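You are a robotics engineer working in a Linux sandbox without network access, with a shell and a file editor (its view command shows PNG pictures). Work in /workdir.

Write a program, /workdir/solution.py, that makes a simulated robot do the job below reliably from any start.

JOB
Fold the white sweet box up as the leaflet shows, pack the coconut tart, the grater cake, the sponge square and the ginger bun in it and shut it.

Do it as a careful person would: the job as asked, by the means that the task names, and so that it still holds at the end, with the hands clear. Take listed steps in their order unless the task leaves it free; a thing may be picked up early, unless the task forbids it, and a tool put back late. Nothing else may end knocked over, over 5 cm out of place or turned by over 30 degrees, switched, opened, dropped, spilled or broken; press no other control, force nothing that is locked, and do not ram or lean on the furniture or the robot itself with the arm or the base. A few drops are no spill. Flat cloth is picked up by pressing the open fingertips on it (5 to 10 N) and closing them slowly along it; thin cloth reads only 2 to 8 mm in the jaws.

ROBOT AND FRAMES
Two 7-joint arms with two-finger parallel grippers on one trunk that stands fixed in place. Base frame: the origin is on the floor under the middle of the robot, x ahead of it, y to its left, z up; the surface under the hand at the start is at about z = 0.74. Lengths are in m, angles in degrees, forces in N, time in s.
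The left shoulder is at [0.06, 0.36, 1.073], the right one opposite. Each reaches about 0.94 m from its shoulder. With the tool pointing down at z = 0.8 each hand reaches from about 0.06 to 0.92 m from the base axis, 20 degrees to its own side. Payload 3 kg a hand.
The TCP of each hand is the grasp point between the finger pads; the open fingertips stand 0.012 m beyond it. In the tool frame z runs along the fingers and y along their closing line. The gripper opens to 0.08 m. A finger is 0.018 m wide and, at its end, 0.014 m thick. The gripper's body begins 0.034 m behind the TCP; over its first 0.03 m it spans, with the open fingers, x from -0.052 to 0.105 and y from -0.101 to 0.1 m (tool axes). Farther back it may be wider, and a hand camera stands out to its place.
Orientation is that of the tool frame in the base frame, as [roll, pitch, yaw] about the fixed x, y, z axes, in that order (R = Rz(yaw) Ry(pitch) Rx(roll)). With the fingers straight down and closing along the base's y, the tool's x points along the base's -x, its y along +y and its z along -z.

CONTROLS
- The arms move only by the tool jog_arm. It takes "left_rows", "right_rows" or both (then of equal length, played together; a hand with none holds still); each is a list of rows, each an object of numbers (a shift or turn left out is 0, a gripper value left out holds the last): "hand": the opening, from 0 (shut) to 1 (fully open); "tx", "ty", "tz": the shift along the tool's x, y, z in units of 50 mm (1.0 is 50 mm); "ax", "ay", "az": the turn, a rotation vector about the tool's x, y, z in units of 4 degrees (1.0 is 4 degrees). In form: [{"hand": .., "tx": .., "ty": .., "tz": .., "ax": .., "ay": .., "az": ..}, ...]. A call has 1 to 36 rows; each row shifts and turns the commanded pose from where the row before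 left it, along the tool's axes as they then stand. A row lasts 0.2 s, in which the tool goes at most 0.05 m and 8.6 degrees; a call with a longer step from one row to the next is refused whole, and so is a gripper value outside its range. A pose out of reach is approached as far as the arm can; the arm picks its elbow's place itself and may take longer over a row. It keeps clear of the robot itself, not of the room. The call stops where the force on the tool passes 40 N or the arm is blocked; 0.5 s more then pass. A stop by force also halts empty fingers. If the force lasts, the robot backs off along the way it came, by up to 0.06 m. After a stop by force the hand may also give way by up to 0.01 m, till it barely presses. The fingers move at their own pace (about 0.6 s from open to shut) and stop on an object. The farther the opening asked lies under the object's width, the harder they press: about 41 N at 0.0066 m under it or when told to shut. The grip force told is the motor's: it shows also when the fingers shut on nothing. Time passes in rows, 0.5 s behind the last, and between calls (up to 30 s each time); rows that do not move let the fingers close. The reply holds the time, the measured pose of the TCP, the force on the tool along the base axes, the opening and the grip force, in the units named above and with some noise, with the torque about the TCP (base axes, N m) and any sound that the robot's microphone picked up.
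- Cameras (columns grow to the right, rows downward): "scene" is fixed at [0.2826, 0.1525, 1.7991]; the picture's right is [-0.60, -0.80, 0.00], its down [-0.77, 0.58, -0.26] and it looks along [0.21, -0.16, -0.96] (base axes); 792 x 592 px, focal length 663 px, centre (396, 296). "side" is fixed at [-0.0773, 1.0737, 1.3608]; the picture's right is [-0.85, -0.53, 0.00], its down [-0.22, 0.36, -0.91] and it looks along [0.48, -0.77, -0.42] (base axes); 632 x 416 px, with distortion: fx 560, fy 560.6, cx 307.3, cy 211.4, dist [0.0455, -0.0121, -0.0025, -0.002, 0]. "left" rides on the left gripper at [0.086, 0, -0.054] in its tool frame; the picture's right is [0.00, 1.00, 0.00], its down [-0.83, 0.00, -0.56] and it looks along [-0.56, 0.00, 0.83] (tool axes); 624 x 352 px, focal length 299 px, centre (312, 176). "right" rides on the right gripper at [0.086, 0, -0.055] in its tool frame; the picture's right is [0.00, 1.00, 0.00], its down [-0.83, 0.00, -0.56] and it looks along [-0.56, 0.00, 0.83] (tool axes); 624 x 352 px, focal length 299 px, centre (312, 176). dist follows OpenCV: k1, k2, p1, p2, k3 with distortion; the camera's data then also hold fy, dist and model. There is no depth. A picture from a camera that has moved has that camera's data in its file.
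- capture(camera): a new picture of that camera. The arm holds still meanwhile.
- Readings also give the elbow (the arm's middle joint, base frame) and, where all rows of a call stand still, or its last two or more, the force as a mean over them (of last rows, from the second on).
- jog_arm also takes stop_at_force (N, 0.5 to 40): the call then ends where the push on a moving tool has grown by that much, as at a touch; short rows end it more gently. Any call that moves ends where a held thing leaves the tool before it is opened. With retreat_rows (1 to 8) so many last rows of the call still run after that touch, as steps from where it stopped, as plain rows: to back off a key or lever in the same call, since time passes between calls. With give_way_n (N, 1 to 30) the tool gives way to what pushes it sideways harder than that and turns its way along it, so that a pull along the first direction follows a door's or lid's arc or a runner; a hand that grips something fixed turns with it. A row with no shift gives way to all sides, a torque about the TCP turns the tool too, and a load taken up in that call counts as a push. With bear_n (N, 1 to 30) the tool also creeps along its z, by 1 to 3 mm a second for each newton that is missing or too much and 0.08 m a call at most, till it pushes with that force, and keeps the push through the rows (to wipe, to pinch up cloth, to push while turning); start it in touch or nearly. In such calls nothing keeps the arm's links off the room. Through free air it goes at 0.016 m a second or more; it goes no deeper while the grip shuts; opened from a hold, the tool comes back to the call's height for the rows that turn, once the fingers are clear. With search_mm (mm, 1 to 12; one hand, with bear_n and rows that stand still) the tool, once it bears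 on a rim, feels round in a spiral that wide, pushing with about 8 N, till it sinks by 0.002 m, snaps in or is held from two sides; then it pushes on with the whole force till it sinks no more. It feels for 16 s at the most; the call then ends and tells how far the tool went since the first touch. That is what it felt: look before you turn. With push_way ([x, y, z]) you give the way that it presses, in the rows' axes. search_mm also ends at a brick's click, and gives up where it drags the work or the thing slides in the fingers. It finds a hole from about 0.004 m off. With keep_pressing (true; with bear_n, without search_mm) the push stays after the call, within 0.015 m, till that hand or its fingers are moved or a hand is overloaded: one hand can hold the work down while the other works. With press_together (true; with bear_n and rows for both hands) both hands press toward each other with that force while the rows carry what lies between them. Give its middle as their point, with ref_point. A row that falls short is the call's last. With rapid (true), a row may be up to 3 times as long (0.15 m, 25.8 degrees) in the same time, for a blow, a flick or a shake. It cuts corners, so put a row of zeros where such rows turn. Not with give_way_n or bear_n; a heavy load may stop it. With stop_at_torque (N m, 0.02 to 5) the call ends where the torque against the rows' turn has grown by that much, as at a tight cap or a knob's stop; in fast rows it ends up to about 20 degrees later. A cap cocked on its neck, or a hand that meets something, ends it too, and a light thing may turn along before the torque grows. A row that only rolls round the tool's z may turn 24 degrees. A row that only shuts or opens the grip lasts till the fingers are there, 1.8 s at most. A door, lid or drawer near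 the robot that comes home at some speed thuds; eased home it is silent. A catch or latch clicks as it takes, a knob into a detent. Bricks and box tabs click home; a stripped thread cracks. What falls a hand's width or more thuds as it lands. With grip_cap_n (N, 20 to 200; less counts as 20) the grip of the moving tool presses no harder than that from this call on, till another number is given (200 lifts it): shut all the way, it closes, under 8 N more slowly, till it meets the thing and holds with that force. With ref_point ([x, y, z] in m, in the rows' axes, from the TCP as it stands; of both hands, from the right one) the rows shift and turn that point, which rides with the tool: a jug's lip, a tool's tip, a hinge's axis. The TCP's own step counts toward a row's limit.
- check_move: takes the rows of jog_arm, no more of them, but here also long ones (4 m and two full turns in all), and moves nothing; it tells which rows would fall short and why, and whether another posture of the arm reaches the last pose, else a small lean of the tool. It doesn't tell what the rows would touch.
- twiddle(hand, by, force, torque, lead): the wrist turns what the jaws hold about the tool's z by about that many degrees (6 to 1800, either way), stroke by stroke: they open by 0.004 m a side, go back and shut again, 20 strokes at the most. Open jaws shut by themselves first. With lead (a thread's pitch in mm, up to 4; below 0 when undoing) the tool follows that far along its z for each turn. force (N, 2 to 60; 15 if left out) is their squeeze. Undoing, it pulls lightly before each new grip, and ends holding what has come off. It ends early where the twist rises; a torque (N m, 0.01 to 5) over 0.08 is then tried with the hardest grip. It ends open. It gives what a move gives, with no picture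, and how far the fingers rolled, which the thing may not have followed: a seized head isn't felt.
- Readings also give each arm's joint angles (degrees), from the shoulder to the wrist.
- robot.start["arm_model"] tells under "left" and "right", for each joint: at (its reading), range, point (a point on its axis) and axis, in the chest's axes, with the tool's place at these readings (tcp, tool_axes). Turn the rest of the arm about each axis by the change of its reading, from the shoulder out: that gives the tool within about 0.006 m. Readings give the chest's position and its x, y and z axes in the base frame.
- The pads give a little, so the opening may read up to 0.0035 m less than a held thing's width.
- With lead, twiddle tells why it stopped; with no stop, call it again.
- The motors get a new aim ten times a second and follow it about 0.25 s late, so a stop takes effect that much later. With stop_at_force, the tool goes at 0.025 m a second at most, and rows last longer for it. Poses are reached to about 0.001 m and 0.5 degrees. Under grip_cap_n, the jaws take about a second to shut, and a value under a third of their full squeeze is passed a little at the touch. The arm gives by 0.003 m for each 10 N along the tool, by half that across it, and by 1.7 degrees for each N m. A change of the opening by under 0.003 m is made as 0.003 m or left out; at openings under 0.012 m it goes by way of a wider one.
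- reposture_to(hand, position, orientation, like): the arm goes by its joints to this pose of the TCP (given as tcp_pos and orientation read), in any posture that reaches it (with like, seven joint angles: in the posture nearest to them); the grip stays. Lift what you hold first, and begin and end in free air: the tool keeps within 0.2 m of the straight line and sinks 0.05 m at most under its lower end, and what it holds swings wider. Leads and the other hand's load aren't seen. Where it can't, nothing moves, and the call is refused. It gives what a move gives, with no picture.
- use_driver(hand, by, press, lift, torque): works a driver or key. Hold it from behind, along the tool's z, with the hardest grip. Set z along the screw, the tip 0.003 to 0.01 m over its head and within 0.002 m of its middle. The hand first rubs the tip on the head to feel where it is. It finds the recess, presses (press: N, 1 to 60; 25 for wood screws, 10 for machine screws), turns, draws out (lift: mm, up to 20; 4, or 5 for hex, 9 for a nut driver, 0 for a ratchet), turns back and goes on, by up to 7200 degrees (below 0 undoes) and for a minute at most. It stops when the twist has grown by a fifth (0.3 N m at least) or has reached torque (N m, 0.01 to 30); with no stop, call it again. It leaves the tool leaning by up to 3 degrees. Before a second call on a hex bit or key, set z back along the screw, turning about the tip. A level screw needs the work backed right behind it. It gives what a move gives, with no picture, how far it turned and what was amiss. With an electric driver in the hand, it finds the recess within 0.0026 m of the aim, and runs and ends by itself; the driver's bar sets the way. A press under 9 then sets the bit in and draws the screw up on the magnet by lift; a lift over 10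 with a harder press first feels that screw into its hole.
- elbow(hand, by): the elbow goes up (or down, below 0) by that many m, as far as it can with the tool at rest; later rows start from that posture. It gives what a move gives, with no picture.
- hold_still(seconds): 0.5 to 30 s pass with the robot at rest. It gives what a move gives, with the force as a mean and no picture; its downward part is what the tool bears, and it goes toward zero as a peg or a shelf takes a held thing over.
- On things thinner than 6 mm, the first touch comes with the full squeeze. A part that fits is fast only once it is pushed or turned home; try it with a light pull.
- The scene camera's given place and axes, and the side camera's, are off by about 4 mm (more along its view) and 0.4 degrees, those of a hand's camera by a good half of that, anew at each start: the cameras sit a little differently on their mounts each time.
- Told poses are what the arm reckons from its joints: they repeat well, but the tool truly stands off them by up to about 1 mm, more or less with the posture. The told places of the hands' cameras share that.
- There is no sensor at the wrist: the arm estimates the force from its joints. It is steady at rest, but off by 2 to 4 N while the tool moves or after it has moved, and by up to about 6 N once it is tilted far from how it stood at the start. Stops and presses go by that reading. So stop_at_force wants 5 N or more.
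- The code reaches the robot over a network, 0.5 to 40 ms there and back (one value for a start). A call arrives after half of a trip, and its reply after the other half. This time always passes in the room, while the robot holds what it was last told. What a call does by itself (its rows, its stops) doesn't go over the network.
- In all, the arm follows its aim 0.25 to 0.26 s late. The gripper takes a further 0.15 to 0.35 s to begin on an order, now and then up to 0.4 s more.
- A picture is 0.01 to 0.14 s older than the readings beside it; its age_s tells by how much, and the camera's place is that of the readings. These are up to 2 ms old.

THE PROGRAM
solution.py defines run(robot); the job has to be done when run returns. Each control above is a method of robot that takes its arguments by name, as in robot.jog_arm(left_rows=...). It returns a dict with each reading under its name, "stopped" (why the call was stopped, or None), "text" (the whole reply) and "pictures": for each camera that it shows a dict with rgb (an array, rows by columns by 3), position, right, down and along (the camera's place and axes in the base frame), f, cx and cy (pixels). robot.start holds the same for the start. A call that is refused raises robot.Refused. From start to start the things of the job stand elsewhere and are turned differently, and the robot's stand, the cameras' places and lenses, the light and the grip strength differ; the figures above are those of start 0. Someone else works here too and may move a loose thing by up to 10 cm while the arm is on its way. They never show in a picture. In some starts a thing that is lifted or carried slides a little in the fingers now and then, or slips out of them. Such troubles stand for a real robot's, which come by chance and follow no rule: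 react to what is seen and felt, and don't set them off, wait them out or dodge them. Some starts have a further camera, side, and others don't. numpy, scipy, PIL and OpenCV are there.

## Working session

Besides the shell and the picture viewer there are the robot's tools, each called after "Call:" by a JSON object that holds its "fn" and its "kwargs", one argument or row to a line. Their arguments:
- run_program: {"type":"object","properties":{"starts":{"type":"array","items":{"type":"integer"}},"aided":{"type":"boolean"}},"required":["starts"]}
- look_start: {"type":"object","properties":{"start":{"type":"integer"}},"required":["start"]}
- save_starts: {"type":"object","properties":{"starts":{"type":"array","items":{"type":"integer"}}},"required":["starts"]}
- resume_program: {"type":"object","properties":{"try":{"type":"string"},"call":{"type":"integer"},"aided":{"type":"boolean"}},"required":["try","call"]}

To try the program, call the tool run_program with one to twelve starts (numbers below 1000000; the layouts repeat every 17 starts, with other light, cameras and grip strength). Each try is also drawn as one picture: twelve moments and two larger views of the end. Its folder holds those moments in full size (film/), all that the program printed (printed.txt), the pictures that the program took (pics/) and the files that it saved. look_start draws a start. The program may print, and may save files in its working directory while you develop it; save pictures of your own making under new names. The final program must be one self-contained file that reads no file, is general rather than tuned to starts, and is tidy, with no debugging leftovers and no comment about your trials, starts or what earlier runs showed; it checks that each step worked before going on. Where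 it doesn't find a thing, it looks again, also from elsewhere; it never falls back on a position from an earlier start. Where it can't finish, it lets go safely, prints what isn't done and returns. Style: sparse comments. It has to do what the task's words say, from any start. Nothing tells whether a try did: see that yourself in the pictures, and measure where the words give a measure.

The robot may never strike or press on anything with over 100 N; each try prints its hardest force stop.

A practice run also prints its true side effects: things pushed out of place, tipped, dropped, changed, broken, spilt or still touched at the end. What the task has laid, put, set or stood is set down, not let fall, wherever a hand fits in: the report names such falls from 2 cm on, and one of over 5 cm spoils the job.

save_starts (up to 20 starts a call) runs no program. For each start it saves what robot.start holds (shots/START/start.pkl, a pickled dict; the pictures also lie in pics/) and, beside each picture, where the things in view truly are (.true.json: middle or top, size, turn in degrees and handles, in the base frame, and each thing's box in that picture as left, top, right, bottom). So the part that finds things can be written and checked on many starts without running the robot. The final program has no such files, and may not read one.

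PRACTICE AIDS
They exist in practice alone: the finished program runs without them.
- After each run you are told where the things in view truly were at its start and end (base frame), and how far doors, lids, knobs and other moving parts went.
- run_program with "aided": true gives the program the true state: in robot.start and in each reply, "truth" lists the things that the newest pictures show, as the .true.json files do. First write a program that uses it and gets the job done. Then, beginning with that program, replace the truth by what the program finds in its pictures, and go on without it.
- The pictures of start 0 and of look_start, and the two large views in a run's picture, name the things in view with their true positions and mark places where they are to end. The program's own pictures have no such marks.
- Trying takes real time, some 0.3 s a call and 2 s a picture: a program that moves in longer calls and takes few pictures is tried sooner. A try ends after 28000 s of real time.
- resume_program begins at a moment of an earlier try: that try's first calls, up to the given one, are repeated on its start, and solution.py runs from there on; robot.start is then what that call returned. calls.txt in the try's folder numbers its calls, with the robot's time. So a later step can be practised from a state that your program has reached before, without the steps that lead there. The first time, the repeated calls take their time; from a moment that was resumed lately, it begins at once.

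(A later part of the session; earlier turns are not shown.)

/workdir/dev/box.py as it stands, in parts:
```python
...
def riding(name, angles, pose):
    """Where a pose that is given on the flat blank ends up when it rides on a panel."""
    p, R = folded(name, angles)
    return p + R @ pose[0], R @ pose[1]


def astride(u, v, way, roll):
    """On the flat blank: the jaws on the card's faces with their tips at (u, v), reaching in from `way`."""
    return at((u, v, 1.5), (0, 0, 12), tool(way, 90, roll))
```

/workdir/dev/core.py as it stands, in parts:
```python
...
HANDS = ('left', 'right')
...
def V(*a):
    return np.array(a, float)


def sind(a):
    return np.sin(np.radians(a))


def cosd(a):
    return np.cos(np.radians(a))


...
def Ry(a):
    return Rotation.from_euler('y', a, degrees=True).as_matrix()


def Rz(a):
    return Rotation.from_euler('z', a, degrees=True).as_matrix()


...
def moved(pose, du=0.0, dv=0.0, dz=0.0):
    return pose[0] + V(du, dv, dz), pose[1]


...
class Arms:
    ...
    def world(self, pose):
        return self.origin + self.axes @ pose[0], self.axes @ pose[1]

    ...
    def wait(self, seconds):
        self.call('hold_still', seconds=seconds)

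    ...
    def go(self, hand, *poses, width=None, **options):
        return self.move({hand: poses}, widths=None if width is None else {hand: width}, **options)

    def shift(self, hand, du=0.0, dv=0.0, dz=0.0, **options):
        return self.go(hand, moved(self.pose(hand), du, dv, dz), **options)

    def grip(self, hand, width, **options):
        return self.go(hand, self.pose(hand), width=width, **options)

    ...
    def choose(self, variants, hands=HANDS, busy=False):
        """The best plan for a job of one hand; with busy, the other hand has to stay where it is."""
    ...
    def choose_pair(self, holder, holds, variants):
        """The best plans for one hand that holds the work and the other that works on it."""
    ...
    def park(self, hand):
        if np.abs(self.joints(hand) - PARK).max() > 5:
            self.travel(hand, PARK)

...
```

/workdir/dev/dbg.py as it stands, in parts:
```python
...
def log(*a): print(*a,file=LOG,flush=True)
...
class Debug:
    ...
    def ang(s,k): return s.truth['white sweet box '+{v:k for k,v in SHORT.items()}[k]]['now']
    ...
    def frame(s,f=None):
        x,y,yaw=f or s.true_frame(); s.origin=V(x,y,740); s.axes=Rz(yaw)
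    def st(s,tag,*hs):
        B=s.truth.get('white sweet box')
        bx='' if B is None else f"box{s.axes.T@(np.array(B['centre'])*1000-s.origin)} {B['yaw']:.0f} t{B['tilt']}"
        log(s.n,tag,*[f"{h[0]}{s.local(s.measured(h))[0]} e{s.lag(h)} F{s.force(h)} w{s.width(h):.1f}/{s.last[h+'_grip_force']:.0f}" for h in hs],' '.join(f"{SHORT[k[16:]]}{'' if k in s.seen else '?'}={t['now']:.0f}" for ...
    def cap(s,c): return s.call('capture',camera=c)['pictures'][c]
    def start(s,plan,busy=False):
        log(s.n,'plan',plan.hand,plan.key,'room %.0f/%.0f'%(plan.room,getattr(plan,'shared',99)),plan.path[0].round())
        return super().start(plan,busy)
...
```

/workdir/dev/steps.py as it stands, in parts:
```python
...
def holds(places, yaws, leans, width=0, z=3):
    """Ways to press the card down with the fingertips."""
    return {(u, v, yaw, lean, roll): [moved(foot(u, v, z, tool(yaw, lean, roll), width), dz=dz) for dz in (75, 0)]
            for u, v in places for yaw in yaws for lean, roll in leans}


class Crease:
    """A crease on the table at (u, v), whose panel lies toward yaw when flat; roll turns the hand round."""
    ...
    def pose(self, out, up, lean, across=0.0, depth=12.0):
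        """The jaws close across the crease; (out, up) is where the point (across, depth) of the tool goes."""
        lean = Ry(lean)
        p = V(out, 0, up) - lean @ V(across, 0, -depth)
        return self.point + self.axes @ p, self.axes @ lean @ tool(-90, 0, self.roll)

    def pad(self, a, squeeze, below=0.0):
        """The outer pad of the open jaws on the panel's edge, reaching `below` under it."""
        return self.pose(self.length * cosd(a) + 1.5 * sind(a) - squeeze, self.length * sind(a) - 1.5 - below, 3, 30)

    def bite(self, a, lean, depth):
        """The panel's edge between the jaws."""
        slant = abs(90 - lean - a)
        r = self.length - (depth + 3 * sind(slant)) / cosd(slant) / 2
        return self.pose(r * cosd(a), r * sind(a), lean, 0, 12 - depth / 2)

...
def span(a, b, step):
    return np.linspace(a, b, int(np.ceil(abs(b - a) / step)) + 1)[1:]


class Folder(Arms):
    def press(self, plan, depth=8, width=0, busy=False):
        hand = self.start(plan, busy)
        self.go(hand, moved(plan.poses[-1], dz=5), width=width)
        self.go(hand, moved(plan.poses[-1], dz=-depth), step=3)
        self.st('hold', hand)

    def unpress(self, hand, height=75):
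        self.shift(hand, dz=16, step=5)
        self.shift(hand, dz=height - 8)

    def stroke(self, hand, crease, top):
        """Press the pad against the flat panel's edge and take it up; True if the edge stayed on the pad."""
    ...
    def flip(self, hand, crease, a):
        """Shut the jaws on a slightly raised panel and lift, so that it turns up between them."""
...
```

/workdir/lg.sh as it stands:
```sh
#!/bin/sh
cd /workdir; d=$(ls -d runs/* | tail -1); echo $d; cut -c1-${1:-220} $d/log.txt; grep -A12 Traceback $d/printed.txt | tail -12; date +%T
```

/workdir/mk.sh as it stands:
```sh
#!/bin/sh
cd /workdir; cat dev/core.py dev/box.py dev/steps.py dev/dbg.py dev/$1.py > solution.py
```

View /workdir/start0/pics/000_side.png

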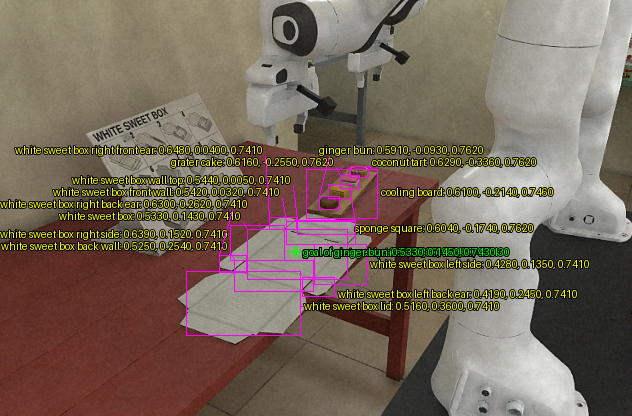

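```bash
cd /workdir && cat > dev/t30.py <<'EOF'
def setup(b):
    b.frame(); b.fixtures=[(V(872,54,873)+Rz(7)@V(-11,0,-9),Rz(7)@Ry(26.8),V(20,210,150))]
    b.clutter=[(b.origin,b.axes,V(130,340,60))]
def front(b):
    hs=holds([(0,126)],(90,),((18,180),(25,0)),70)
    def carry(r,f,t): return moved(riding('inner',{'front':f,'top':t},astride(0,-177,-90,r+90)),dz=1)
    ws={r:[moved(c.pad(0,-5),dz=75),c.pad(0,7),c.bite(25,22,11),carry(r,0,68),carry(r,78,32),F.pose(0,30,0)] for r in (0,180) for c,F in [(Crease(0,-135.5,-90,52.5,r),Crease(0,-86.5,-90,101.5,r))]}
    hold,work=b.choose_pair('left',hs,ws); r=work.key
    b.park('right'); b.press(hold,7,70); h=b.start(work,True); c=Crease(0,-135.5,-90,52.5,r)
    for k in range(3):
        b.stroke(h,c,60); a=b.ang('WT')+b.ang('IW')
        if a>18: break
    b.shift(h,dz=20)
    b.flip(h,c,a)
    for k in (.25,.5,.75,1):
        b.go(h,*[carry(r,78*q,68-36*q) for q in (k-.17,k-.08,k)],step=8,turn=5); b.st('carry',h)
    b.wait(3); b.go(h,*[carry(r,f,32) for f in span(78,46,8)],step=10); b.grip(h,30); b.shift(h,dz=30); b.st('rel',h)
    c=Crease(0,-86.5,-90,101.5,r)
    B=lambda v,z: c.pose(-86.5-v,z-1.5,0,-26)
    b.go(h,B(-165,110),width=52); b.go(h,B(-165,62)); b.st('behind',h)
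    for p in ((-100,68),(-70,68),(-52,58),(-47,48),(-50,36),(-56,27)):
        b.go(h,B(*p),step=8); b.st(f'roll{p}',h)
    b.cap('side'); b.cap('right')
    b.go(h,c.pose(-2,26.5,0),width=0,step=1.5); b.st('pinch',*HANDS); b.wait(2)
    b.cap('side'); b.grip(h,30); b.st('open'); b.shift(h,dz=70); b.unpress('left'); b.st('rel'); b.cap('side')
def main(b):
    setup(b); b.unpress('left'); front(b)
EOF
./mk.sh t30
```

```text
(no output)
```

Call:
{"fn": "resume_program", "kwargs": {
  "try": "049_start3",
  "call": 124,
  "aided": true
}}

```text
start 3: the program ran to its end; ended at 291 s after 37 calls; force stops 1, the hardest at 47 N; side effects: sweet box inner is still touched; sweet box back is still touched; picture: runs/050_start3/film.png
truly, at the start (base frame, m): white sweet box middle [0.5, 0.208, 0.741], turned -7.0 degrees; coconut tart middle [0.635, -0.133, 0.762], turned 162.0 degrees; white sweet box inside top [0.501, 0.21, 0.743], turned -7.0 degrees; grater cake middle [0.609, -0.211, 0.762], turned 166.0 degrees; sponge square middle [0.583, -0.288, 0.762], turned 157.0 degrees; ginger bun middle [0.557, -0.366, 0.762], turned 162.0 degrees; cooling board middle [0.596, -0.249, 0.746], turned 162.0 degrees; white sweet box right side middle [0.606, 0.195, 0.741], turned to 0.0 degrees (shut 90.0, open 0.0); white sweet box right back ear middle [0.62, 0.304, 0.741], turned to 0.0 degrees (shut 90.0, open 0.0); white sweet box right front ear middle [0.592, 0.083, 0.741], turned to -0.0 degrees (shut 90.0, open 0.0); leaflet middle [0.872, 0.054, 0.873], turned -83.0 degrees; white sweet box back wall middle [0.514, 0.318, 0.741], turned to -0.0 degrees (shut 90.0, open 0.0); white sweet box front wall middle [0.486, 0.098,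 0.741], turned to -0.0 degrees (shut 90.0, open 0.0); white sweet box wall top middle [0.483, 0.07, 0.741], turned to -0.0 degrees (shut 90.0, open 0.0); white sweet box right lid wing middle [0.623, 0.415, 0.741], turned to 0.0 degrees (shut 90.0, open 0.0); white sweet box inner wall middle [0.48, 0.043, 0.741], turned to 0.0 degrees (shut 90.0, open 0.0)
truly, at the end (base frame, m): white sweet box middle [0.503, 0.219, 0.741], turned -6.0 degrees; coconut tart middle [0.635, -0.133, 0.762], turned 162.0 degrees; white sweet box inside top [0.503, 0.221, 0.743], turned -6.0 degrees; grater cake middle [0.609, -0.211, 0.762], turned 166.0 degrees; sponge square middle [0.583, -0.288, 0.762], turned 157.0 degrees; ginger bun middle [0.557, -0.366, 0.762], turned 162.0 degrees; white sweet box back wall middle [0.514, 0.33, 0.741], turned to -0.0 degrees (shut 90.0, open 0.0); white sweet box wall top middle [0.495, 0.141, 0.792], turned to 50.2 degrees (shut 90.0, open 0.0); white sweet box inner wall middle [0.497, 0.167, 0.801], turned to 18.1 degrees (shut 90.0, open 0.0); white sweet box front wall middle [0.494, 0.135, 0.766], turned to 95.7 degrees (shut 90.0, open 0.0); white sweet box left back ear middle [0.451, 0.312, 0.772], turned to 82.2 degrees (shut 90.0, open 0.0); white sweet box right back ear middle [0.572, 0.299, 0.772], turned to 82.0 degrees (shut 90.0, open 0.0); white sweet box right front ear middle [0.558, 0.144, 0.771], turned to 119.3 degrees (shut 90.0, open 0.0); white sweet box lid middle [0.525, 0.435, 0.741], turned to 0.0 degrees (shut 90.0, open 0.0); white sweet box left side middle [0.416, 0.228, 0.765], turned to 76.2 degrees (shut 90.0, open 0.0); white sweet box right side middle [0.59, 0.21, 0.765], turned to 75.9 degrees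 (shut 90.0, open 0.0)
truly, parts that move: white sweet box right side turns from 90 (shut) to 0 (open) degrees: 0 at the start, 0 to 146.2 on the way, 75.9 at the end; white sweet box right back ear turns from 90 (shut) to 0 (open) degrees: 0 at the start, -22.2 to 144.9 on the way, 82 at the end; white sweet box right front ear turns from 90 (shut) to 0 (open) degrees: -0 at the start, -21.9 to 125.5 on the way, 119.3 at the end; white sweet box back wall turns from 90 (shut) to 0 (open) degrees: -0 at the start, -0.4 to 1.6 on the way, -0 at the end; white sweet box front wall turns from 90 (shut) to 0 (open) degrees: -0 at the start, -0.6 to 97.4 on the way, 95.7 at the end; white sweet box wall top turns from 90 (shut) to 0 (open) degrees: -0 at the start, -0.1 to 58.3 on the way, 50.2 at the end; white sweet box right lid wing turns from 90 (shut) to 0 (open) degrees: 0 at the start, 0 to 0.9 on the way, 0.7 at the end; white sweet box inner wall turns from 90 (shut) to 0 (open) degrees: 0 at the start, 0 to 22.6 on the way, 18.1 at the end
```

```bash
cd /workdir && ./lg.sh 200
```

```text
runs/050_start3
4 plan left (0, 126, 90, 18, 180) room 47/47 [-71.  32.  63. 144. -24.  28. -85.]
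6 repost left 240.3 [  20.     1.3  -22.9  143.8    4.1   43.5 -101. ] [   7.6    1.2  -10.6  143.6    3.9   43.9 -100.7]
11 hold l[  0.  129.9  16.8] e[0.  0.2 6.6] F[-3.5 -0.5 21.8] w70.0/0 RB=82 LB=82 LF=61 LS=83 RF?=60 RS=84 box[0. 0. 2.] -6 t0
11 plan right 0 room 49/47 [  33.   28.   11.  121.   -6.   29. -126.]
16 stroke60 r[   1.6 -130.8   60. ] e[ 1.6 -2.1  2. ] F[ 0.7 -7.   6.3] w61.1/3 RB=82 LB=82 LF=60 WT=45 LS?=83 IW=16 RF=60 RS?=84 box[0.7 3.1 1. ] -6 t0
17 rel RB=82 LB=82 LF=60 WT=21 LS?=83 IW=3 RF=60 RS?=84 box[0.7 3.1 2. ] -6 t0
21 shut r[  -0.2 -176.4   30.8] e[-0.2  1.2  5.6] F[-1.2  1.2 11.5] w8.9/44 RB=82 LB=82 LF=60 WT=20 LS?=83 IW=11 RF=60 RS?=84 box[0.7 3.1 2. ] -6 t0
22 flip r[   0.1 -156.8   52.8] e[ 0.1 -1.3  0.7] F[-0.1 -0.8  2.6] w2.0/43 RB=82 LB=82 LF=60 WT=48 LS?=83 IW=18 RF=60 RS?=84 box[1.8 2.2 1. ] -6 t0
23 carry r[   0.5 -144.1   71.3] e[ 0.5 -0.7  0. ] F[ 3.  -2.1  0.7] w2.0/44 RB=82 LB=82 LF=60 FW=13 WT=49 LS?=83 IW=15 RF=60 RS?=84 box[1.8 2.2 3. ] -6 t1
24 carry r[   0.6 -127.    86.5] e[ 0.6 -1.5 -0.3] F[ 0.5 -5.1 -0.4] w2.0/44 BW=2 RB=82 LB=82 LF=63 FW=28 WT=50 LS?=83 IW=12 RF=63 RS?=84 box[1.8 2.2 4. ] -6 t2
25 carry r[   0.6 -103.2   97.1] e[0.6 0.  0.1] F[ 3.2 -1.3 -0.1] w2.0/44 RB=82 LB=82 LF=74 FW=54 WT=39 LS?=83 IW=8 RF=74 RS?=84 box[1.8 2.2 2. ] -6 t0
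26 carry r[  0.5 -79.3 100.8] e[ 0.5 -0.9  0.1] F[ 3.1 -2.4 -0.4] w2.0/44 RB=82 LB=82 LF=83 FW=72 WT=32 LS?=83 IW=6 RF=82 RS?=84 box[1.8 2.2 2. ] -6 t0
30 rel r[   0.5 -131.4  119.4] e[ 0.5  0.3 -0.7] F[0.7 1.4 0.5] w30.0/0 RB=82 LB=82 LF=63 FW=38 WT=26 LS?=83 IW=6 RF=63 RS?=84 box[0.8 2.1 2. ] -6 t0
32 behind r[   0.1 -191.    74. ] e[0.1 0.  0. ] F[ 2.1  0.5 -0.2] w52.1/0 RB=82 LB=82 LF=63 FW=38 WT=26 LS?=83 IW=6 RF=63 RS?=84 box[0.8 2.1 2. ] -6 t0
33 roll(-100, 68) r[   0.2 -125.8   81.7] e[0.2 0.2 1.7] F[1.4 0.1 3.3] w51.8/0 RB=82 LB=82 LF=78 FW=63 WT=58 LS?=83 IW=14 RF=79 RS?=84 box[0.8 2.1 1. ] -6 t0
34 roll(-70, 68) r[  0.6 -95.7  80.6] e[0.6 0.3 0.6] F[ 2.  -1.9  1.9] w51.8/0 RB=82 LB=82 LF=110 FW=92 WT=47 LS?=83 IW=11 RF=110 RS?=84 box[0.8 2.1 1. ] -6 t0
35 roll(-52, 58) r[  2.4 -82.9  74.1] e[ 2.4 -4.9  4.1] F[ -0.6 -17.6  11.5] w49.8/0 RB=82 LB=82 LF=121 FW=97 WT=48 LS?=83 IW=17 RF=124 RS?=84 box[2.6 4.3 1. ] -6 t0
36 roll(-47, 48) r[  2.8 -78.5  71.5] e[ 2.8 -5.5 11.5] F[ -1.4 -22.9  27.4] w49.2/0 RB=82 LB=82 LF=123 FW=97 WT=47 LS=76 IW=23 RF=126 RS?=84 box[2.6 4.3 1. ] -6 t0
37 jog_arm TEXT [] STOP stopped in row 2 (right hand): the force on the tool passed its limit at 47 N (the readings are from after the stop); the commanded pose is now the measured one
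TROUBLE stopped in row 2 (right hand): the force on the tool passed its limit at 47 N (the readings are from after the stop); the commanded pose is now the measured one
37 halt l[  2.7 136.5  16.9] e[2.7 6.8 6.7] F[1.4 0.1 2.8] w69.6/0 r[  5.3 -77.4  74.2] e[0. 0. 0.] F[4.7 1.5 8.1] w51.8/0 RB=82 LB=82 LF=119 FW=96 WT=50 LS=76 IW=18 RF=119 RS?=84 box[5.1 8.6 1. ] -6 
07:28:46
```

```bash
cd /workdir && cat > dev/t31.py <<'EOF'
def setup(b):
    b.frame(); b.fixtures=[(V(872,54,873)+Rz(7)@V(-11,0,-9),Rz(7)@Ry(26.8),V(20,210,150))]
    b.clutter=[(b.origin,b.axes,V(130,340,60))]
def spot(f,t,d):
    top=min(t-14,90)
    return riding('inner',{'front':f,'top':top,'inner':t-top},(V(0,-135.5-d,0),np.eye(3)))[0]
def main(b):
    setup(b); h='right'; r=0
    b.aim['left']=b.world(moved(b.pose('left'),dz=-6.6))
    c=Crease(0,-86.5,-90,101.5,r)
    B=lambda v,z: c.pose(-86.5-v,z-1.5,0,-26)
    def P(f,t,d):
        p=spot(f,t,d); return B(p[1]-(14 if f+t<180 else 0),p[2])
    b.go(h,moved(P(38,32,45),dv=-14,dz=30),width=52); b.go(h,moved(P(38,32,45),dv=-14)); b.st('behind',h)
    for p in ((38,32,45),(50,60,45),(62,80,45),(74,95,44),(82,108,30),(86,130,30),(88,155,29)):
        b.go(h,P(*p),step=6); b.st(f'roll{p}',h)
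    b.cap('side'); b.cap('right')
    b.go(h,c.pose(-2,21,0),width=0,step=1.5); b.st('pinch',*HANDS); b.wait(2)
    b.cap('side'); b.grip(h,30); b.st('open'); b.shift(h,dz=70); b.unpress('left'); b.st('rel'); b.cap('side')
EOF
./mk.sh t31
```

```text
(no output)
```

Call:
{"fn": "resume_program", "kwargs": {
  "try": "050_start3",
  "call": 154,
  "aided": true
}}

```text
start 3: the program ran to its end; ended at 294 s after 12 calls; force stops 1, the hardest at 40 N; side effects: sweet box front is still touched; sweet box inner is still touched; sweet box lid is still touched; picture: runs/051_start3/film.png
truly, at the start (base frame, m): white sweet box middle [0.5, 0.208, 0.741], turned -7.0 degrees; coconut tart middle [0.635, -0.133, 0.762], turned 162.0 degrees; white sweet box inside top [0.501, 0.21, 0.743], turned -7.0 degrees; grater cake middle [0.609, -0.211, 0.762], turned 166.0 degrees; sponge square middle [0.583, -0.288, 0.762], turned 157.0 degrees; ginger bun middle [0.557, -0.366, 0.762], turned 162.0 degrees; cooling board middle [0.596, -0.249, 0.746], turned 162.0 degrees; white sweet box right side middle [0.606, 0.195, 0.741], turned to 0.0 degrees (shut 90.0, open 0.0); white sweet box right back ear middle [0.62, 0.304, 0.741], turned to 0.0 degrees (shut 90.0, open 0.0); white sweet box right front ear middle [0.592, 0.083, 0.741], turned to -0.0 degrees (shut 90.0, open 0.0); leaflet middle [0.872, 0.054, 0.873], turned -83.0 degrees; white sweet box back wall middle [0.514, 0.318, 0.741], turned to -0.0 degrees (shut 90.0, open 0.0); white sweet box front wall middle [0.486, 0.098, 0.741], turned to -0.0 degrees (shut 90.0, open 0.0); white sweet box wall top middle [0.483, 0.07, 0.741], turned to -0.0 degrees (shut 90.0, open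 0.0); white sweet box right lid wing middle [0.623, 0.415, 0.741], turned to 0.0 degrees (shut 90.0, open 0.0); white sweet box inner wall middle [0.48, 0.043, 0.741], turned to 0.0 degrees (shut 90.0, open 0.0)
truly, at the end (base frame, m): white sweet box middle [0.497, 0.208, 0.742], turned -6.0 degrees; coconut tart middle [0.635, -0.133, 0.762], turned 162.0 degrees; white sweet box inside top [0.497, 0.21, 0.744], turned -6.0 degrees; grater cake middle [0.609, -0.211, 0.762], turned 166.0 degrees; sponge square middle [0.583, -0.288, 0.762], turned 157.0 degrees; ginger bun middle [0.557, -0.366, 0.762], turned 162.0 degrees; white sweet box wall top middle [0.487, 0.125, 0.792], turned to 87.8 degrees (shut 90.0, open 0.0); white sweet box inner wall middle [0.489, 0.135, 0.769], turned to 74.9 degrees (shut 90.0, open 0.0); white sweet box front wall middle [0.487, 0.122, 0.767], turned to 88.9 degrees (shut 90.0, open 0.0); white sweet box back wall middle [0.509, 0.318, 0.741], turned to 0.4 degrees (shut 90.0, open 0.0); white sweet box right front ear middle [0.539, 0.119, 0.767], turned to 89.5 degrees (shut 90.0, open 0.0); white sweet box right back ear middle [0.561, 0.288, 0.766], turned to 82.0 degrees (shut 90.0, open 0.0); white sweet box left back ear middle [0.453, 0.301, 0.766], turned to 82.2 degrees (shut 90.0, open 0.0); white sweet box lid middle [0.521, 0.424, 0.741], turned to -0.0 degrees (shut 90.0, open 0.0); white sweet box left side middle [0.416, 0.217, 0.767], turned to 89.8 degrees (shut 90.0, open 0.0); white sweet box right side middle [0.578, 0.199, 0.767], turned to 89.7 degrees (shut 90.0, open 0.0)
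truly, parts that move: white sweet box right side turns from 90 (shut) to 0 (open) degrees: 0 at the start, 0 to 90 on the way, 89.7 at the end; white sweet box right back ear turns from 90 (shut) to 0 (open) degrees: 0 at the start, 0 to 82.2 on the way, 82 at the end; white sweet box right front ear turns from 90 (shut) to 0 (open) degrees: -0 at the start, -0 to 115.2 on the way, 89.5 at the end; white sweet box back wall turns from 90 (shut) to 0 (open) degrees: -0 at the start, -0.1 to 1.6 on the way, 0.4 at the end; white sweet box front wall turns from 90 (shut) to 0 (open) degrees: -0 at the start, -0.2 to 91.2 on the way, 88.9 at the end; white sweet box wall top turns from 90 (shut) to 0 (open) degrees: -0 at the start, -0.1 to 97.5 on the way, 87.8 at the end; white sweet box right lid wing turns from 90 (shut) to 0 (open) degrees: 0 at the start, 0 to 0.8 on the way, 0.7 at the end; white sweet box inner wall turns from 90 (shut) to 0 (open) degrees: 0 at the start, 0 to 74.9 on the way, 74.9 at the end
```

```bash
cd /workdir && ./lg.sh 200
```

```text
runs/051_start3
2 behind r[  -0.7 -196.8   85.3] e[-0.7  0.4  0.5] F[-0.   2.2  1.1] w52.1/0 IW=6 LB=82 RB=82 WT=26 FW=38 RF=63 LF=63 box[0. 0. 2.] -6 t0
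3 roll(38, 32, 45) r[   0.2 -183.5   85.6] e[ 0.2 -0.3  0.8] F[ 1.  -1.   0.7] w51.8/0 IW=6 LB=82 RB=82 WT=29 FW=38 RF=63 LF=63 box[0. 0. 2.] -6 t0
4 roll(50, 60, 45) r[  -0.2 -145.5   95.2] e[-0.2 -0.   1. ] F[ 0.7 -0.9  1.3] w51.8/0 IW=8 LB=82 RB=82 WT=37 FW=58 RF=76 LF=76 box[0. 0. 1.] -6 t0
5 roll(62, 80, 45) r[   0.1 -115.8   89.2] e[0.1 0.2 2.5] F[ 0.7 -1.3  3.1] w51.8/0 IW=14 LB=82 RB=82 WT=52 FW=70 RF=82 LF=82 box[0. 0. 1.] -6 t0
6 roll(74, 95, 44) r[ -0.  -95.7  77.3] e[-0.   1.9  5.4] F[2.5 0.9 8.9] w52.1/0 IW=18 LB=82 RB=82 WT=60 FW=83 RF=103 LF=102 box[0. 0. 1.] -6 t0
7 roll(82, 108, 30) r[  0.  -85.9  67.3] e[0.  3.6 7.1] F[ 2.   2.8 13.2] w52.1/1 IW=20 LB=82 RB=82 WT=66 FW=91 RF=115 LF=114 RS=84 box[0. 0. 1.] -6 t0
8 roll(86, 130, 30) r[ -0.  -88.2  54.5] e[-0.   1.4  4.6] F[4.7 2.1 7.9] w52.1/0 IW=18 LB=82 RB=82 WT=97 FW=89 RF=90 LF=90 RS=90 box[0. 0. 1.] -6 t0
9 roll(88, 155, 29) r[ -0.3 -93.3  47.6] e[-0.3  3.2  4.7] F[2.8 7.4 6.5] w52.5/3 IW=40 LB=82 RB=82 WT=98 FW=89 RF=90 LF=90 RS=90 box[0. 0. 2.] -6 t0
12 jog_arm TEXT [] STOP stopped in row 3 (left hand): the force on the tool passed its limit at 40 N (the readings are from after the stop); the commanded pose is now the measured one
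TROUBLE stopped in row 3 (left hand): the force on the tool passed its limit at 40 N (the readings are from after the stop); the commanded pose is now the measured one
12 halt l[  1.  129.6  17. ] e[ 0.7 -0.5  6.8] F[ 1.6 -2.1  3.1] w70.0/0 r[ -1.8 -87.   48.4] e[0. 0. 0.] F[3.6 3.2 1.8] w13.5/44 IW=75 LB=82 RB=82 WT=88 FW=89 RF=90 LF?=90 RS=90 LS=90 box[-0.5 -5.1  
07:32:18
```

```bash
cd /workdir && ls runs/051_start3/pics; tail -14 runs/051_start3/calls.txt | cut -c1-120
```

```text
203_side.json
203_side.png
204_right.json
204_right.png
153 281.4 s jog_arm
154 282.1 s jog_arm
155 283.0 s jog_arm
156 283.8 s jog_arm
157 284.9 s jog_arm
158 286.8 s jog_arm
159 288.5 s jog_arm
160 289.8 s jog_arm
161 290.9 s jog_arm
162 291.8 s jog_arm
163 292.8 s jog_arm
164 292.8 s capture
165 292.8 s capture
166 293.8 s jog_arm
```

View /workdir/runs/051_start3/film/11_294s.png

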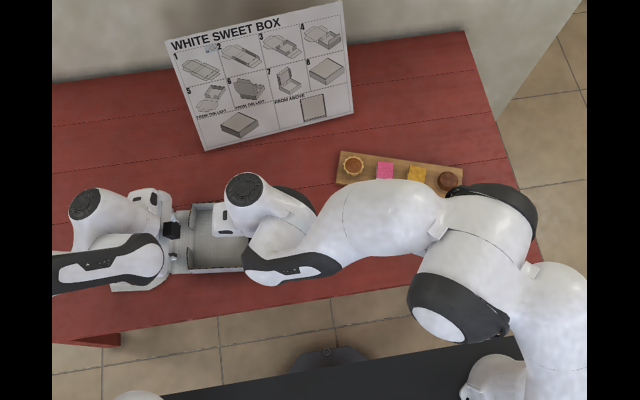

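```bash
cd /workdir && cat > dev/t32.py <<'EOF'
def setup(b):
    b.frame(); b.fixtures=[(V(872,54,873)+Rz(7)@V(-11,0,-9),Rz(7)@Ry(26.8),V(20,210,150))]
    b.clutter=[(b.origin,b.axes,V(130,340,60))]
def main(b):
    setup(b); h='right'; r=0
    b.aim['left']=b.world(moved(b.pose('left'),dz=-6.6))
    c=Crease(0,-86.5,-90,101.5,r)
    C=lambda v,z: c.pose(-86.5-v,z-1.5,0)
    b.go(h,C(-87,31),width=40); b.st('w40',h)
    b.go(h,C(-82,31),width=30); b.st('w30',h)
    b.go(h,C(-80,31),width=22); b.st('w22',h)
    b.unpress('left'); b.st('free',h)
    b.go(h,C(-81,14),step=4); b.st('deep',h)
    b.go(h,C(-83.5,14),width=0); b.st('pinch',h); b.wait(2); b.st('pinch',h)
    b.cap('side'); b.grip(h,30); b.st('open'); b.shift(h,dz=90); b.st('rel'); b.cap('side'); b.cap('right')
EOF
./mk.sh t32
```

```text
(no output)
```

Call:
{"fn": "resume_program", "kwargs": {
  "try": "051_start3",
  "call": 163,
  "aided": true
}}

```text
start 3: the program ran to its end; ended at 308 s after 13 calls; force stops 0; side effects: none; picture: runs/052_start3/film.png
truly, at the start (base frame, m): white sweet box middle [0.5, 0.208, 0.741], turned -7.0 degrees; coconut tart middle [0.635, -0.133, 0.762], turned 162.0 degrees; white sweet box inside top [0.501, 0.21, 0.743], turned -7.0 degrees; grater cake middle [0.609, -0.211, 0.762], turned 166.0 degrees; sponge square middle [0.583, -0.288, 0.762], turned 157.0 degrees; ginger bun middle [0.557, -0.366, 0.762], turned 162.0 degrees; cooling board middle [0.596, -0.249, 0.746], turned 162.0 degrees; white sweet box right side middle [0.606, 0.195, 0.741], turned to 0.0 degrees (shut 90.0, open 0.0); white sweet box right back ear middle [0.62, 0.304, 0.741], turned to 0.0 degrees (shut 90.0, open 0.0); white sweet box right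 front ear middle [0.592, 0.083, 0.741], turned to -0.0 degrees (shut 90.0, open 0.0); leaflet middle [0.872, 0.054, 0.873], turned -83.0 degrees; white sweet box back wall middle [0.514, 0.318, 0.741], turned to -0.0 degrees (shut 90.0, open 0.0); white sweet box front wall middle [0.486, 0.098, 0.741], turned to -0.0 degrees (shut 90.0, open 0.0); white sweet box wall top middle [0.483, 0.07, 0.741], turned to -0.0 degrees (shut 90.0, open 0.0); white sweet box right lid wing middle [0.623, 0.415, 0.741], turned to 0.0 degrees (shut 90.0, open 0.0); white sweet box inner wall middle [0.48, 0.043, 0.741], turned to 0.0 degrees (shut 90.0, open 0.0)
truly, at the end (base frame, m): white sweet box middle [0.497, 0.21, 0.741], turned -6.0 degrees; coconut tart middle [0.635, -0.133, 0.762], turned 162.0 degrees; white sweet box inside top [0.497, 0.212, 0.743], turned -6.0 degrees; grater cake middle [0.609, -0.211, 0.762], turned 166.0 degrees; sponge square middle [0.583, -0.288, 0.762], turned 157.0 degrees; ginger bun middle [0.557, -0.366, 0.762], turned 162.0 degrees; white sweet box wall top middle [0.488, 0.127, 0.791], turned to 77.8 degrees (shut 90.0, open 0.0); white sweet box inner wall middle [0.489, 0.131, 0.768], turned to 101.1 degrees (shut 90.0, open 0.0); white sweet box front wall middle [0.488, 0.124, 0.766], turned to 89.6 degrees (shut 90.0, open 0.0); white sweet box back wall middle [0.509, 0.321, 0.741], turned to 0.0 degrees (shut 90.0, open 0.0); white sweet box left back ear middle [0.452, 0.303, 0.766], turned to 81.6 degrees (shut 90.0, open 0.0); white sweet box right back ear middle [0.561, 0.291, 0.766], turned to 81.4 degrees (shut 90.0, open 0.0); white sweet box lid middle [0.52, 0.426, 0.741], turned to -0.0 degrees (shut 90.0, open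 0.0); white sweet box right side middle [0.579, 0.202, 0.766], turned to 89.0 degrees (shut 90.0, open 0.0); white sweet box left side middle [0.416, 0.219, 0.766], turned to 89.1 degrees (shut 90.0, open 0.0); white sweet box left lid wing middle [0.425, 0.44, 0.742], turned to 1.1 degrees (shut 90.0, open 0.0)
truly, parts that move: white sweet box right side turns from 90 (shut) to 0 (open) degrees: 0 at the start, 0 to 90 on the way, 89 at the end; white sweet box right back ear turns from 90 (shut) to 0 (open) degrees: 0 at the start, 0 to 82.1 on the way, 81.4 at the end; white sweet box right front ear turns from 90 (shut) to 0 (open) degrees: -0 at the start, -0 to 115.2 on the way, 89.6 at the end; white sweet box back wall turns from 90 (shut) to 0 (open) degrees: -0 at the start, -0.3 to -0 on the way, 0 at the end; white sweet box front wall turns from 90 (shut) to 0 (open) degrees: -0 at the start, -0 to 91.2 on the way, 89.6 at the end; white sweet box wall top turns from 90 (shut) to 0 (open) degrees: -0 at the start, -0 to 97.5 on the way, 77.8 at the end; white sweet box right lid wing turns from 90 (shut) to 0 (open) degrees: 0 at the start, 0 to 0.7 on the way, 0.7 at the end; white sweet box inner wall turns from 90 (shut) to 0 (open) degrees: 0 at the start, 0 to 103.7 on the way, 101.1 at the end
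```

```bash
cd /workdir && ./lg.sh 200
```

```text
runs/052_start3
1 w40 r[ -0.4 -87.8  42.7] e[-0.4 -0.8 -0.3] F[1.4 2.9 5.5] w40.6/1 WT=97 FW=88 IW=52 RF=90 LF=90 LB=82 RB=82 RS?=90 LS=90 box[ 0.1 -1.   1. ] -7 t0
2 w30 r[ -1.1 -82.9  40.8] e[-1.1 -0.9 -2.2] F[2.6 4.7 2.5] w30.0/2 WT=97 FW=88 IW=55 RF=90 LF=90 LB=82 RB=82 RS?=90 LS=90 box[ 0.1 -1.   1. ] -7 t0
3 w22 r[ -1.1 -81.4  40.1] e[-1.1 -1.4 -2.9] F[2.2 3.7 3.2] w22.4/1 WT=97 FW=89 IW=58 RF=90 LF=90 LB=82 RB=82 RS?=90 LS=90 box[ 0.1 -1.   2. ] -7 t0
5 free r[ -0.7 -83.1  39.8] e[-0.7 -3.1 -3.2] F[1.3 1.8 2.8] w22.4/2 WT=97 FW=89 IW=55 RF=90 LF=90 LB=82 RB=82 RS=90 LS=90 box[ 0.6 -5.   1. ] -6 t0
6 deep r[  0.5 -83.5  27.7] e[ 0.5 -2.5  1.7] F[ 1.4  1.5 12.9] w23.1/5 WT=97 FW=89 IW=62 RF=90 LF=90 LB=82 RB=82 RS=90 LS=90 box[-0.3 -6.1  1. ] -6 t0
7 pinch r[  0.1 -85.6  26.6] e[ 0.1 -2.1  0.6] F[ 3.8  3.3 10.5] w8.9/44 WT=77 FW=90 IW=104 RF=90 LF=90 LB=82 RB=82 RS=89 LS=89 box[-0.8 -2.1  2. ] -6 t0
8 pinch r[  0.1 -85.7  26.6] e[ 0.1 -2.2  0.6] F[3.6 3.5 9.7] w8.9/44 WT=77 FW=90 IW=103 RF=90 LF=90 LB=82 RB=81 RS=89 LS=89 box[-0.8 -2.1  1. ] -6 t0
10 open WT=78 FW=90 IW=101 RF=90 LF=90 LB=82 RB=81 RS=89 LS=89 box[-0.7 -3.1  1. ] -6 t0
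11 rel WT=78 FW=90 IW=101 RF=90 LF=90 LB=82 RB=81 RS=89 LS=89 box[-0.7 -3.1  1. ] -6 t0
07:33:34
```

```bash
cd /workdir && ls runs/052_start3/pics; grep -i -n "click\|sound" runs/052_start3/*.txt | head; python3 - <<'EOF'
from PIL import Image
import glob
fs=sorted(glob.glob('runs/052_start3/pics/*.png'))
ims=[Image.open(f).convert('RGB') for f in fs[-2:]]
W=sum(i.width for i in ims); H=max(i.height for i in ims)
m=Image.new('RGB',(W,H)); x=0
for i in ims: m.paste(i,(x,0)); x+=i.width
m.save('/tmp/m.png')
EOF
```

```text
213_side.json
213_side.png
216_side.json
216_side.png
217_right.json
217_right.png
```

View /tmp/m.png

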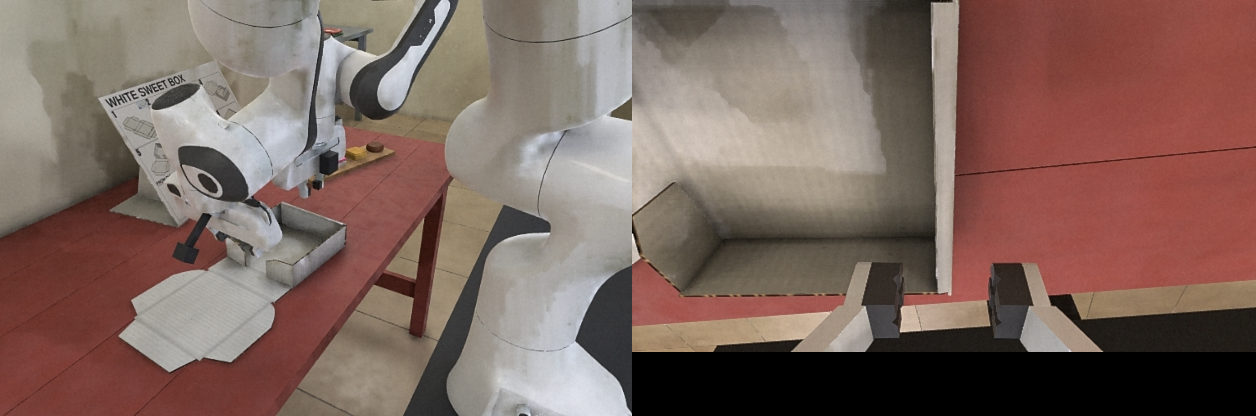

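```bash
cd /workdir && cat > dev/t33.py <<'EOF'
def setup(b):
    b.frame(); b.fixtures=[(V(872,54,873)+Rz(7)@V(-11,0,-9),Rz(7)@Ry(26.8),V(20,210,150))]
    b.clutter=[(b.origin,b.axes,V(130,340,60))]
def pry(c,a,w0,press):
    x0=c.length-w0-14
    dx,dz=c.length*cosd(a)+1.5*sind(a)-x0, c.length*sind(a)-1.5*cosd(a)-1.5+0.5
    lean=-np.degrees(np.arctan2(dz,dx))
    return c.pose(x0,1.5-press,lean,-(np.hypot(dx,dz)+14)/2)
def main(b):
    setup(b); h='right'
    R=b.pose(h)[1]
    b.go(h,(V(0,-83.5,70),R),width=0); b.go(h,(V(0,-83.5,59),R),step=2); b.wait(3); b.st('top',h); log(b.last['text'][-300:], list(b.last.keys()))
    b.shift(h,dz=60); b.st('rel'); b.park(h); b.frame()
    h='left'
    work=b.choose({r:[moved(pry(c,0,74,0),dz=70),pry(c,0,74,0),pry(c,55,74,0)] for r in (0,180) for c in [Crease(77,230,0,41,r)]},(h,)); b.start(work)
    c=Crease(77,230,0,41,work.key)
    p=c.pose(41+4,-1,2.2,37)
    b.go(h,moved(p,dz=6),width=74); b.go(h,p,step=3); b.st('low',h)
    b.go(h,c.pose(41-1.5,-1,2.2,37),step=3); b.st('touch',h); b.frame()
    b.go(h,pry(c,0,74,8),step=3); b.st('press',h)
    b.grip(h,0,grip_cap_n=20); b.st('squeeze',h)
    for a in (8,16,28,40,55):
        b.go(h,pry(c,a,74,8),turn=2); b.st(f'pry{a}',h)
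    b.wait(2); b.grip(h,80); b.st('open',h); b.shift(h,dz=10,step=3); b.st('up',h); b.cap('side')
EOF
./mk.sh t33
```

```text
(no output)
```

Call:
{"fn": "resume_program", "kwargs": {
  "try": "052_start3",
  "call": 176,
  "aided": true
}}

```text
start 3: the program ran to its end; ended at 327 s after 13 calls; force stops 1, the hardest at 40 N; side effects: sweet box lid is still touched; picture: runs/053_start3/film.png
truly, at the start (base frame, m): white sweet box middle [0.5, 0.208, 0.741], turned -7.0 degrees; coconut tart middle [0.635, -0.133, 0.762], turned 162.0 degrees; white sweet box inside top [0.501, 0.21, 0.743], turned -7.0 degrees; grater cake middle [0.609, -0.211, 0.762], turned 166.0 degrees; sponge square middle [0.583, -0.288, 0.762], turned 157.0 degrees; ginger bun middle [0.557, -0.366, 0.762], turned 162.0 degrees; cooling board middle [0.596, -0.249, 0.746], turned 162.0 degrees; white sweet box right side middle [0.606, 0.195, 0.741], turned to 0.0 degrees (shut 90.0, open 0.0); white sweet box right back ear middle [0.62, 0.304, 0.741], turned to 0.0 degrees (shut 90.0, open 0.0); white sweet box right front ear middle [0.592, 0.083, 0.741], turned to -0.0 degrees (shut 90.0, open 0.0); leaflet middle [0.872, 0.054, 0.873], turned -83.0 degrees; white sweet box back wall middle [0.514, 0.318, 0.741], turned to -0.0 degrees (shut 90.0, open 0.0); white sweet box front wall middle [0.486, 0.098, 0.741], turned to -0.0 degrees (shut 90.0, open 0.0); white sweet box wall top middle [0.483, 0.07, 0.741], turned to -0.0 degrees (shut 90.0, open 0.0); white sweet box right lid wing middle [0.623, 0.415, 0.741], turned to 0.0 degrees (shut 90.0, open 0.0); white sweet box inner wall middle [0.48, 0.043, 0.741], turned to 0.0 degrees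 (shut 90.0, open 0.0)
truly, at the end (base frame, m): white sweet box middle [0.497, 0.21, 0.742], turned -6.0 degrees; coconut tart middle [0.635, -0.133, 0.762], turned 162.0 degrees; white sweet box inside top [0.497, 0.212, 0.743], turned -6.0 degrees; grater cake middle [0.609, -0.211, 0.762], turned 166.0 degrees; sponge square middle [0.583, -0.288, 0.762], turned 157.0 degrees; ginger bun middle [0.557, -0.366, 0.762], turned 162.0 degrees; white sweet box right lid wing middle [0.614, 0.42, 0.742], turned to 0.3 degrees (shut 90.0, open 0.0); white sweet box lid middle [0.518, 0.426, 0.741], turned to 0.0 degrees (shut 90.0, open 0.0); white sweet box lid flap middle [0.528, 0.527, 0.742], turned to 0.1 degrees (shut 90.0, open 0.0); white sweet box back wall middle [0.508, 0.321, 0.742], turned to -0.0 degrees (shut 90.0, open 0.0); white sweet box right back ear middle [0.56, 0.291, 0.766], turned to 81.4 degrees (shut 90.0, open 0.0); white sweet box left lid wing middle [0.423, 0.439, 0.742], turned to 1.1 degrees (shut 90.0, open 0.0); white sweet box left back ear middle [0.451, 0.302, 0.766], turned to 81.6 degrees (shut 90.0, open 0.0); white sweet box right side middle [0.578, 0.202, 0.766], turned to 89.0 degrees (shut 90.0, open 0.0); white sweet box left side middle [0.415, 0.218, 0.766], turned to 89.1 degrees (shut 90.0, open 0.0); white sweet box inner wall middle [0.489, 0.131, 0.767], turned to 98.3 degrees (shut 90.0, open 0.0)
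truly, parts that move: white sweet box right side turns from 90 (shut) to 0 (open) degrees: 0 at the start, 0 to 90 on the way, 89 at the end; white sweet box right back ear turns from 90 (shut) to 0 (open) degrees: 0 at the start, 0 to 82.1 on the way, 81.4 at the end; white sweet box right front ear turns from 90 (shut) to 0 (open) degrees: -0 at the start, -0 to 89.6 on the way, 89.6 at the end; white sweet box back wall turns from 90 (shut) to 0 (open) degrees: -0 at the start, -0.3 to -0 on the way, -0 at the end; white sweet box front wall turns from 90 (shut) to 0 (open) degrees: -0 at the start, -0 to 90.4 on the way, 89.5 at the end; white sweet box wall top turns from 90 (shut) to 0 (open) degrees: -0 at the start, -0 to 97.5 on the way, 80.8 at the end; white sweet box right lid wing turns from 90 (shut) to 0 (open) degrees: 0 at the start, 0 to 0.7 on the way, 0.3 at the end; white sweet box inner wall turns from 90 (shut) to 0 (open) degrees: 0 at the start, 0 to 103.7 on the way, 98.3 at the end
```

```bash
cd /workdir && ./lg.sh 400 | sed 's/[LR][BFS]?*=[0-9]* //g'
```

```text
runs/053_start3
2 jog_arm TEXT ['heard: click, click'] STOP None
3 top r[ -0.2 -82.   64.7] e[-0.2  1.5  5.7] F[-0.2  1.8 10.1] w0.0/34 WT=81 IW=98 FW=90 box[0. 0. 1.] -6 t0

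right_ft_torque: [-0.25, 0.22, -0.02]
right_width: 0.0
right_grip_force: 34.4
right_joint angles: [37.4, 40.0, 12.2, 102.9, -13.2, 39.0, -116.8]
right_elbow: [0.26, -0.185, 1.263]
chest position: [-0.0001, -0.0001, 1.073]
chest axes: [[1.0, 0.0, 0.0002], [0.0, 1.0, 0.0001], [-0.0002, -0.0001, 1.0]] ['stopped', 'text', 't', 'left_tcp_pos', 'left_orientation', 'left_ft_force', 'left_mean force', 'left_ft_torque', 'left_width', 'left_grip_force', 'left_joint angles', 'left_elbow', 'right_tcp_pos', 'right_orientation', 'right_ft_force', 'right_mean force', 'right_ft_torque', 'right_width', 'right_grip_force', 'right_jo
4 rel WT=81 IW=98 FW=90 box[0. 0. 2.] -6 t0
6 plan left 0 room 49/99 [-38.  28.  29. 126. -25.  34. -86.]
10 low l[ 86.  230.3  14.1] e[0.5 0.3 0.2] F[0.8 0.6 0.7] w73.9/0 WT?=81 IW=98 FW?=90 box[0. 0. 2.] -6 t0
11 touch l[ 80.4 230.5  14.3] e[0.4 0.5 0.4] F[ 1.7 -0.2  0.2] w73.9/0 WT?=81 IW=98 FW?=90 box[0. 0. 1.] -6 t0
12 press l[ 81.9 230.3  13.5] e[0.5 0.3 8. ] F[-6.3 -1.6 19.1] w73.9/0 WT?=81 IW=98 FW?=90 box[0. 0. 2.] -6 t0
13 jog_arm TEXT [] STOP stopped in row 1 (left hand): the force on the tool passed its limit at 40 N (the readings are from after the stop); the commanded pose is now the measured one
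TROUBLE stopped in row 1 (left hand): the force on the tool passed its limit at 40 N (the readings are from after the stop); the commanded pose is now the measured one
13 halt l[ 82.4 230.4  13.7] e[0. 0. 0.] F[ 1.1 -0.1  0.8] w70.0/0 r[  89.7 -871.3  335.6] e[ 0.3  0.5 -0.3] F[ 0.7  3.  -1. ] w0.0/34 WT?=81 IW=98 FW?=90 box[0. 0. 2.] -6 t0
07:39:21
```

```bash
cd /workdir && cat > dev/t34.py <<'EOF'
def setup(b):
    b.frame(); b.fixtures=[(V(872,54,873)+Rz(7)@V(-11,0,-9),Rz(7)@Ry(26.8),V(20,210,150))]
    b.clutter=[(b.origin,b.axes,V(130,340,60))]
def pry(c,a,w0,press,squeeze=0):
    x0=c.length-w0-14
    dx,dz=c.length*cosd(a)+1.5*sind(a)-x0, c.length*sind(a)-1.5*cosd(a)-1.5+0.5
    lean=-np.degrees(np.arctan2(dz,dx))
    return c.pose(x0,1.5-press,lean,-(np.hypot(dx,dz)+14-squeeze)/2), np.hypot(dx,dz)-14-squeeze
def main(b):
    setup(b); h='left'
    c=Crease(77,230,0,41,0)
    b.go(h,c.pose(41-3,-1,2.2,37),step=3); b.st('touch',h); b.frame()
    b.go(h,pry(c,0,74,7,1)[0],step=3); b.st('press',h)
    for a,w in ((0,70),(8,70),(16,70),(24,67),(32,67),(40,64),(48,64),(55,61)):
        b.go(h,pry(c,a,74,7,2.5)[0],turn=2,width=w); b.st(f'pry{a}',h)
    b.wait(2); b.shift(h,dz=8,step=3); b.st('up',h); b.grip(h,80); b.st('open',h);  b.cap('side')
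EOF
./mk.sh t34; sed -i 's/^cd \/workdir; d=\(.*\) cut -c1/cd \/workdir; d=\1 cut -c1/' lg.sh; tail -5 runs/053_start3/calls.txt
```

```text
185 323.6 s jog_arm
186 324.5 s jog_arm
187 325.4 s jog_arm
188 326.5 s jog_arm
189 327.5 s jog_arm
```

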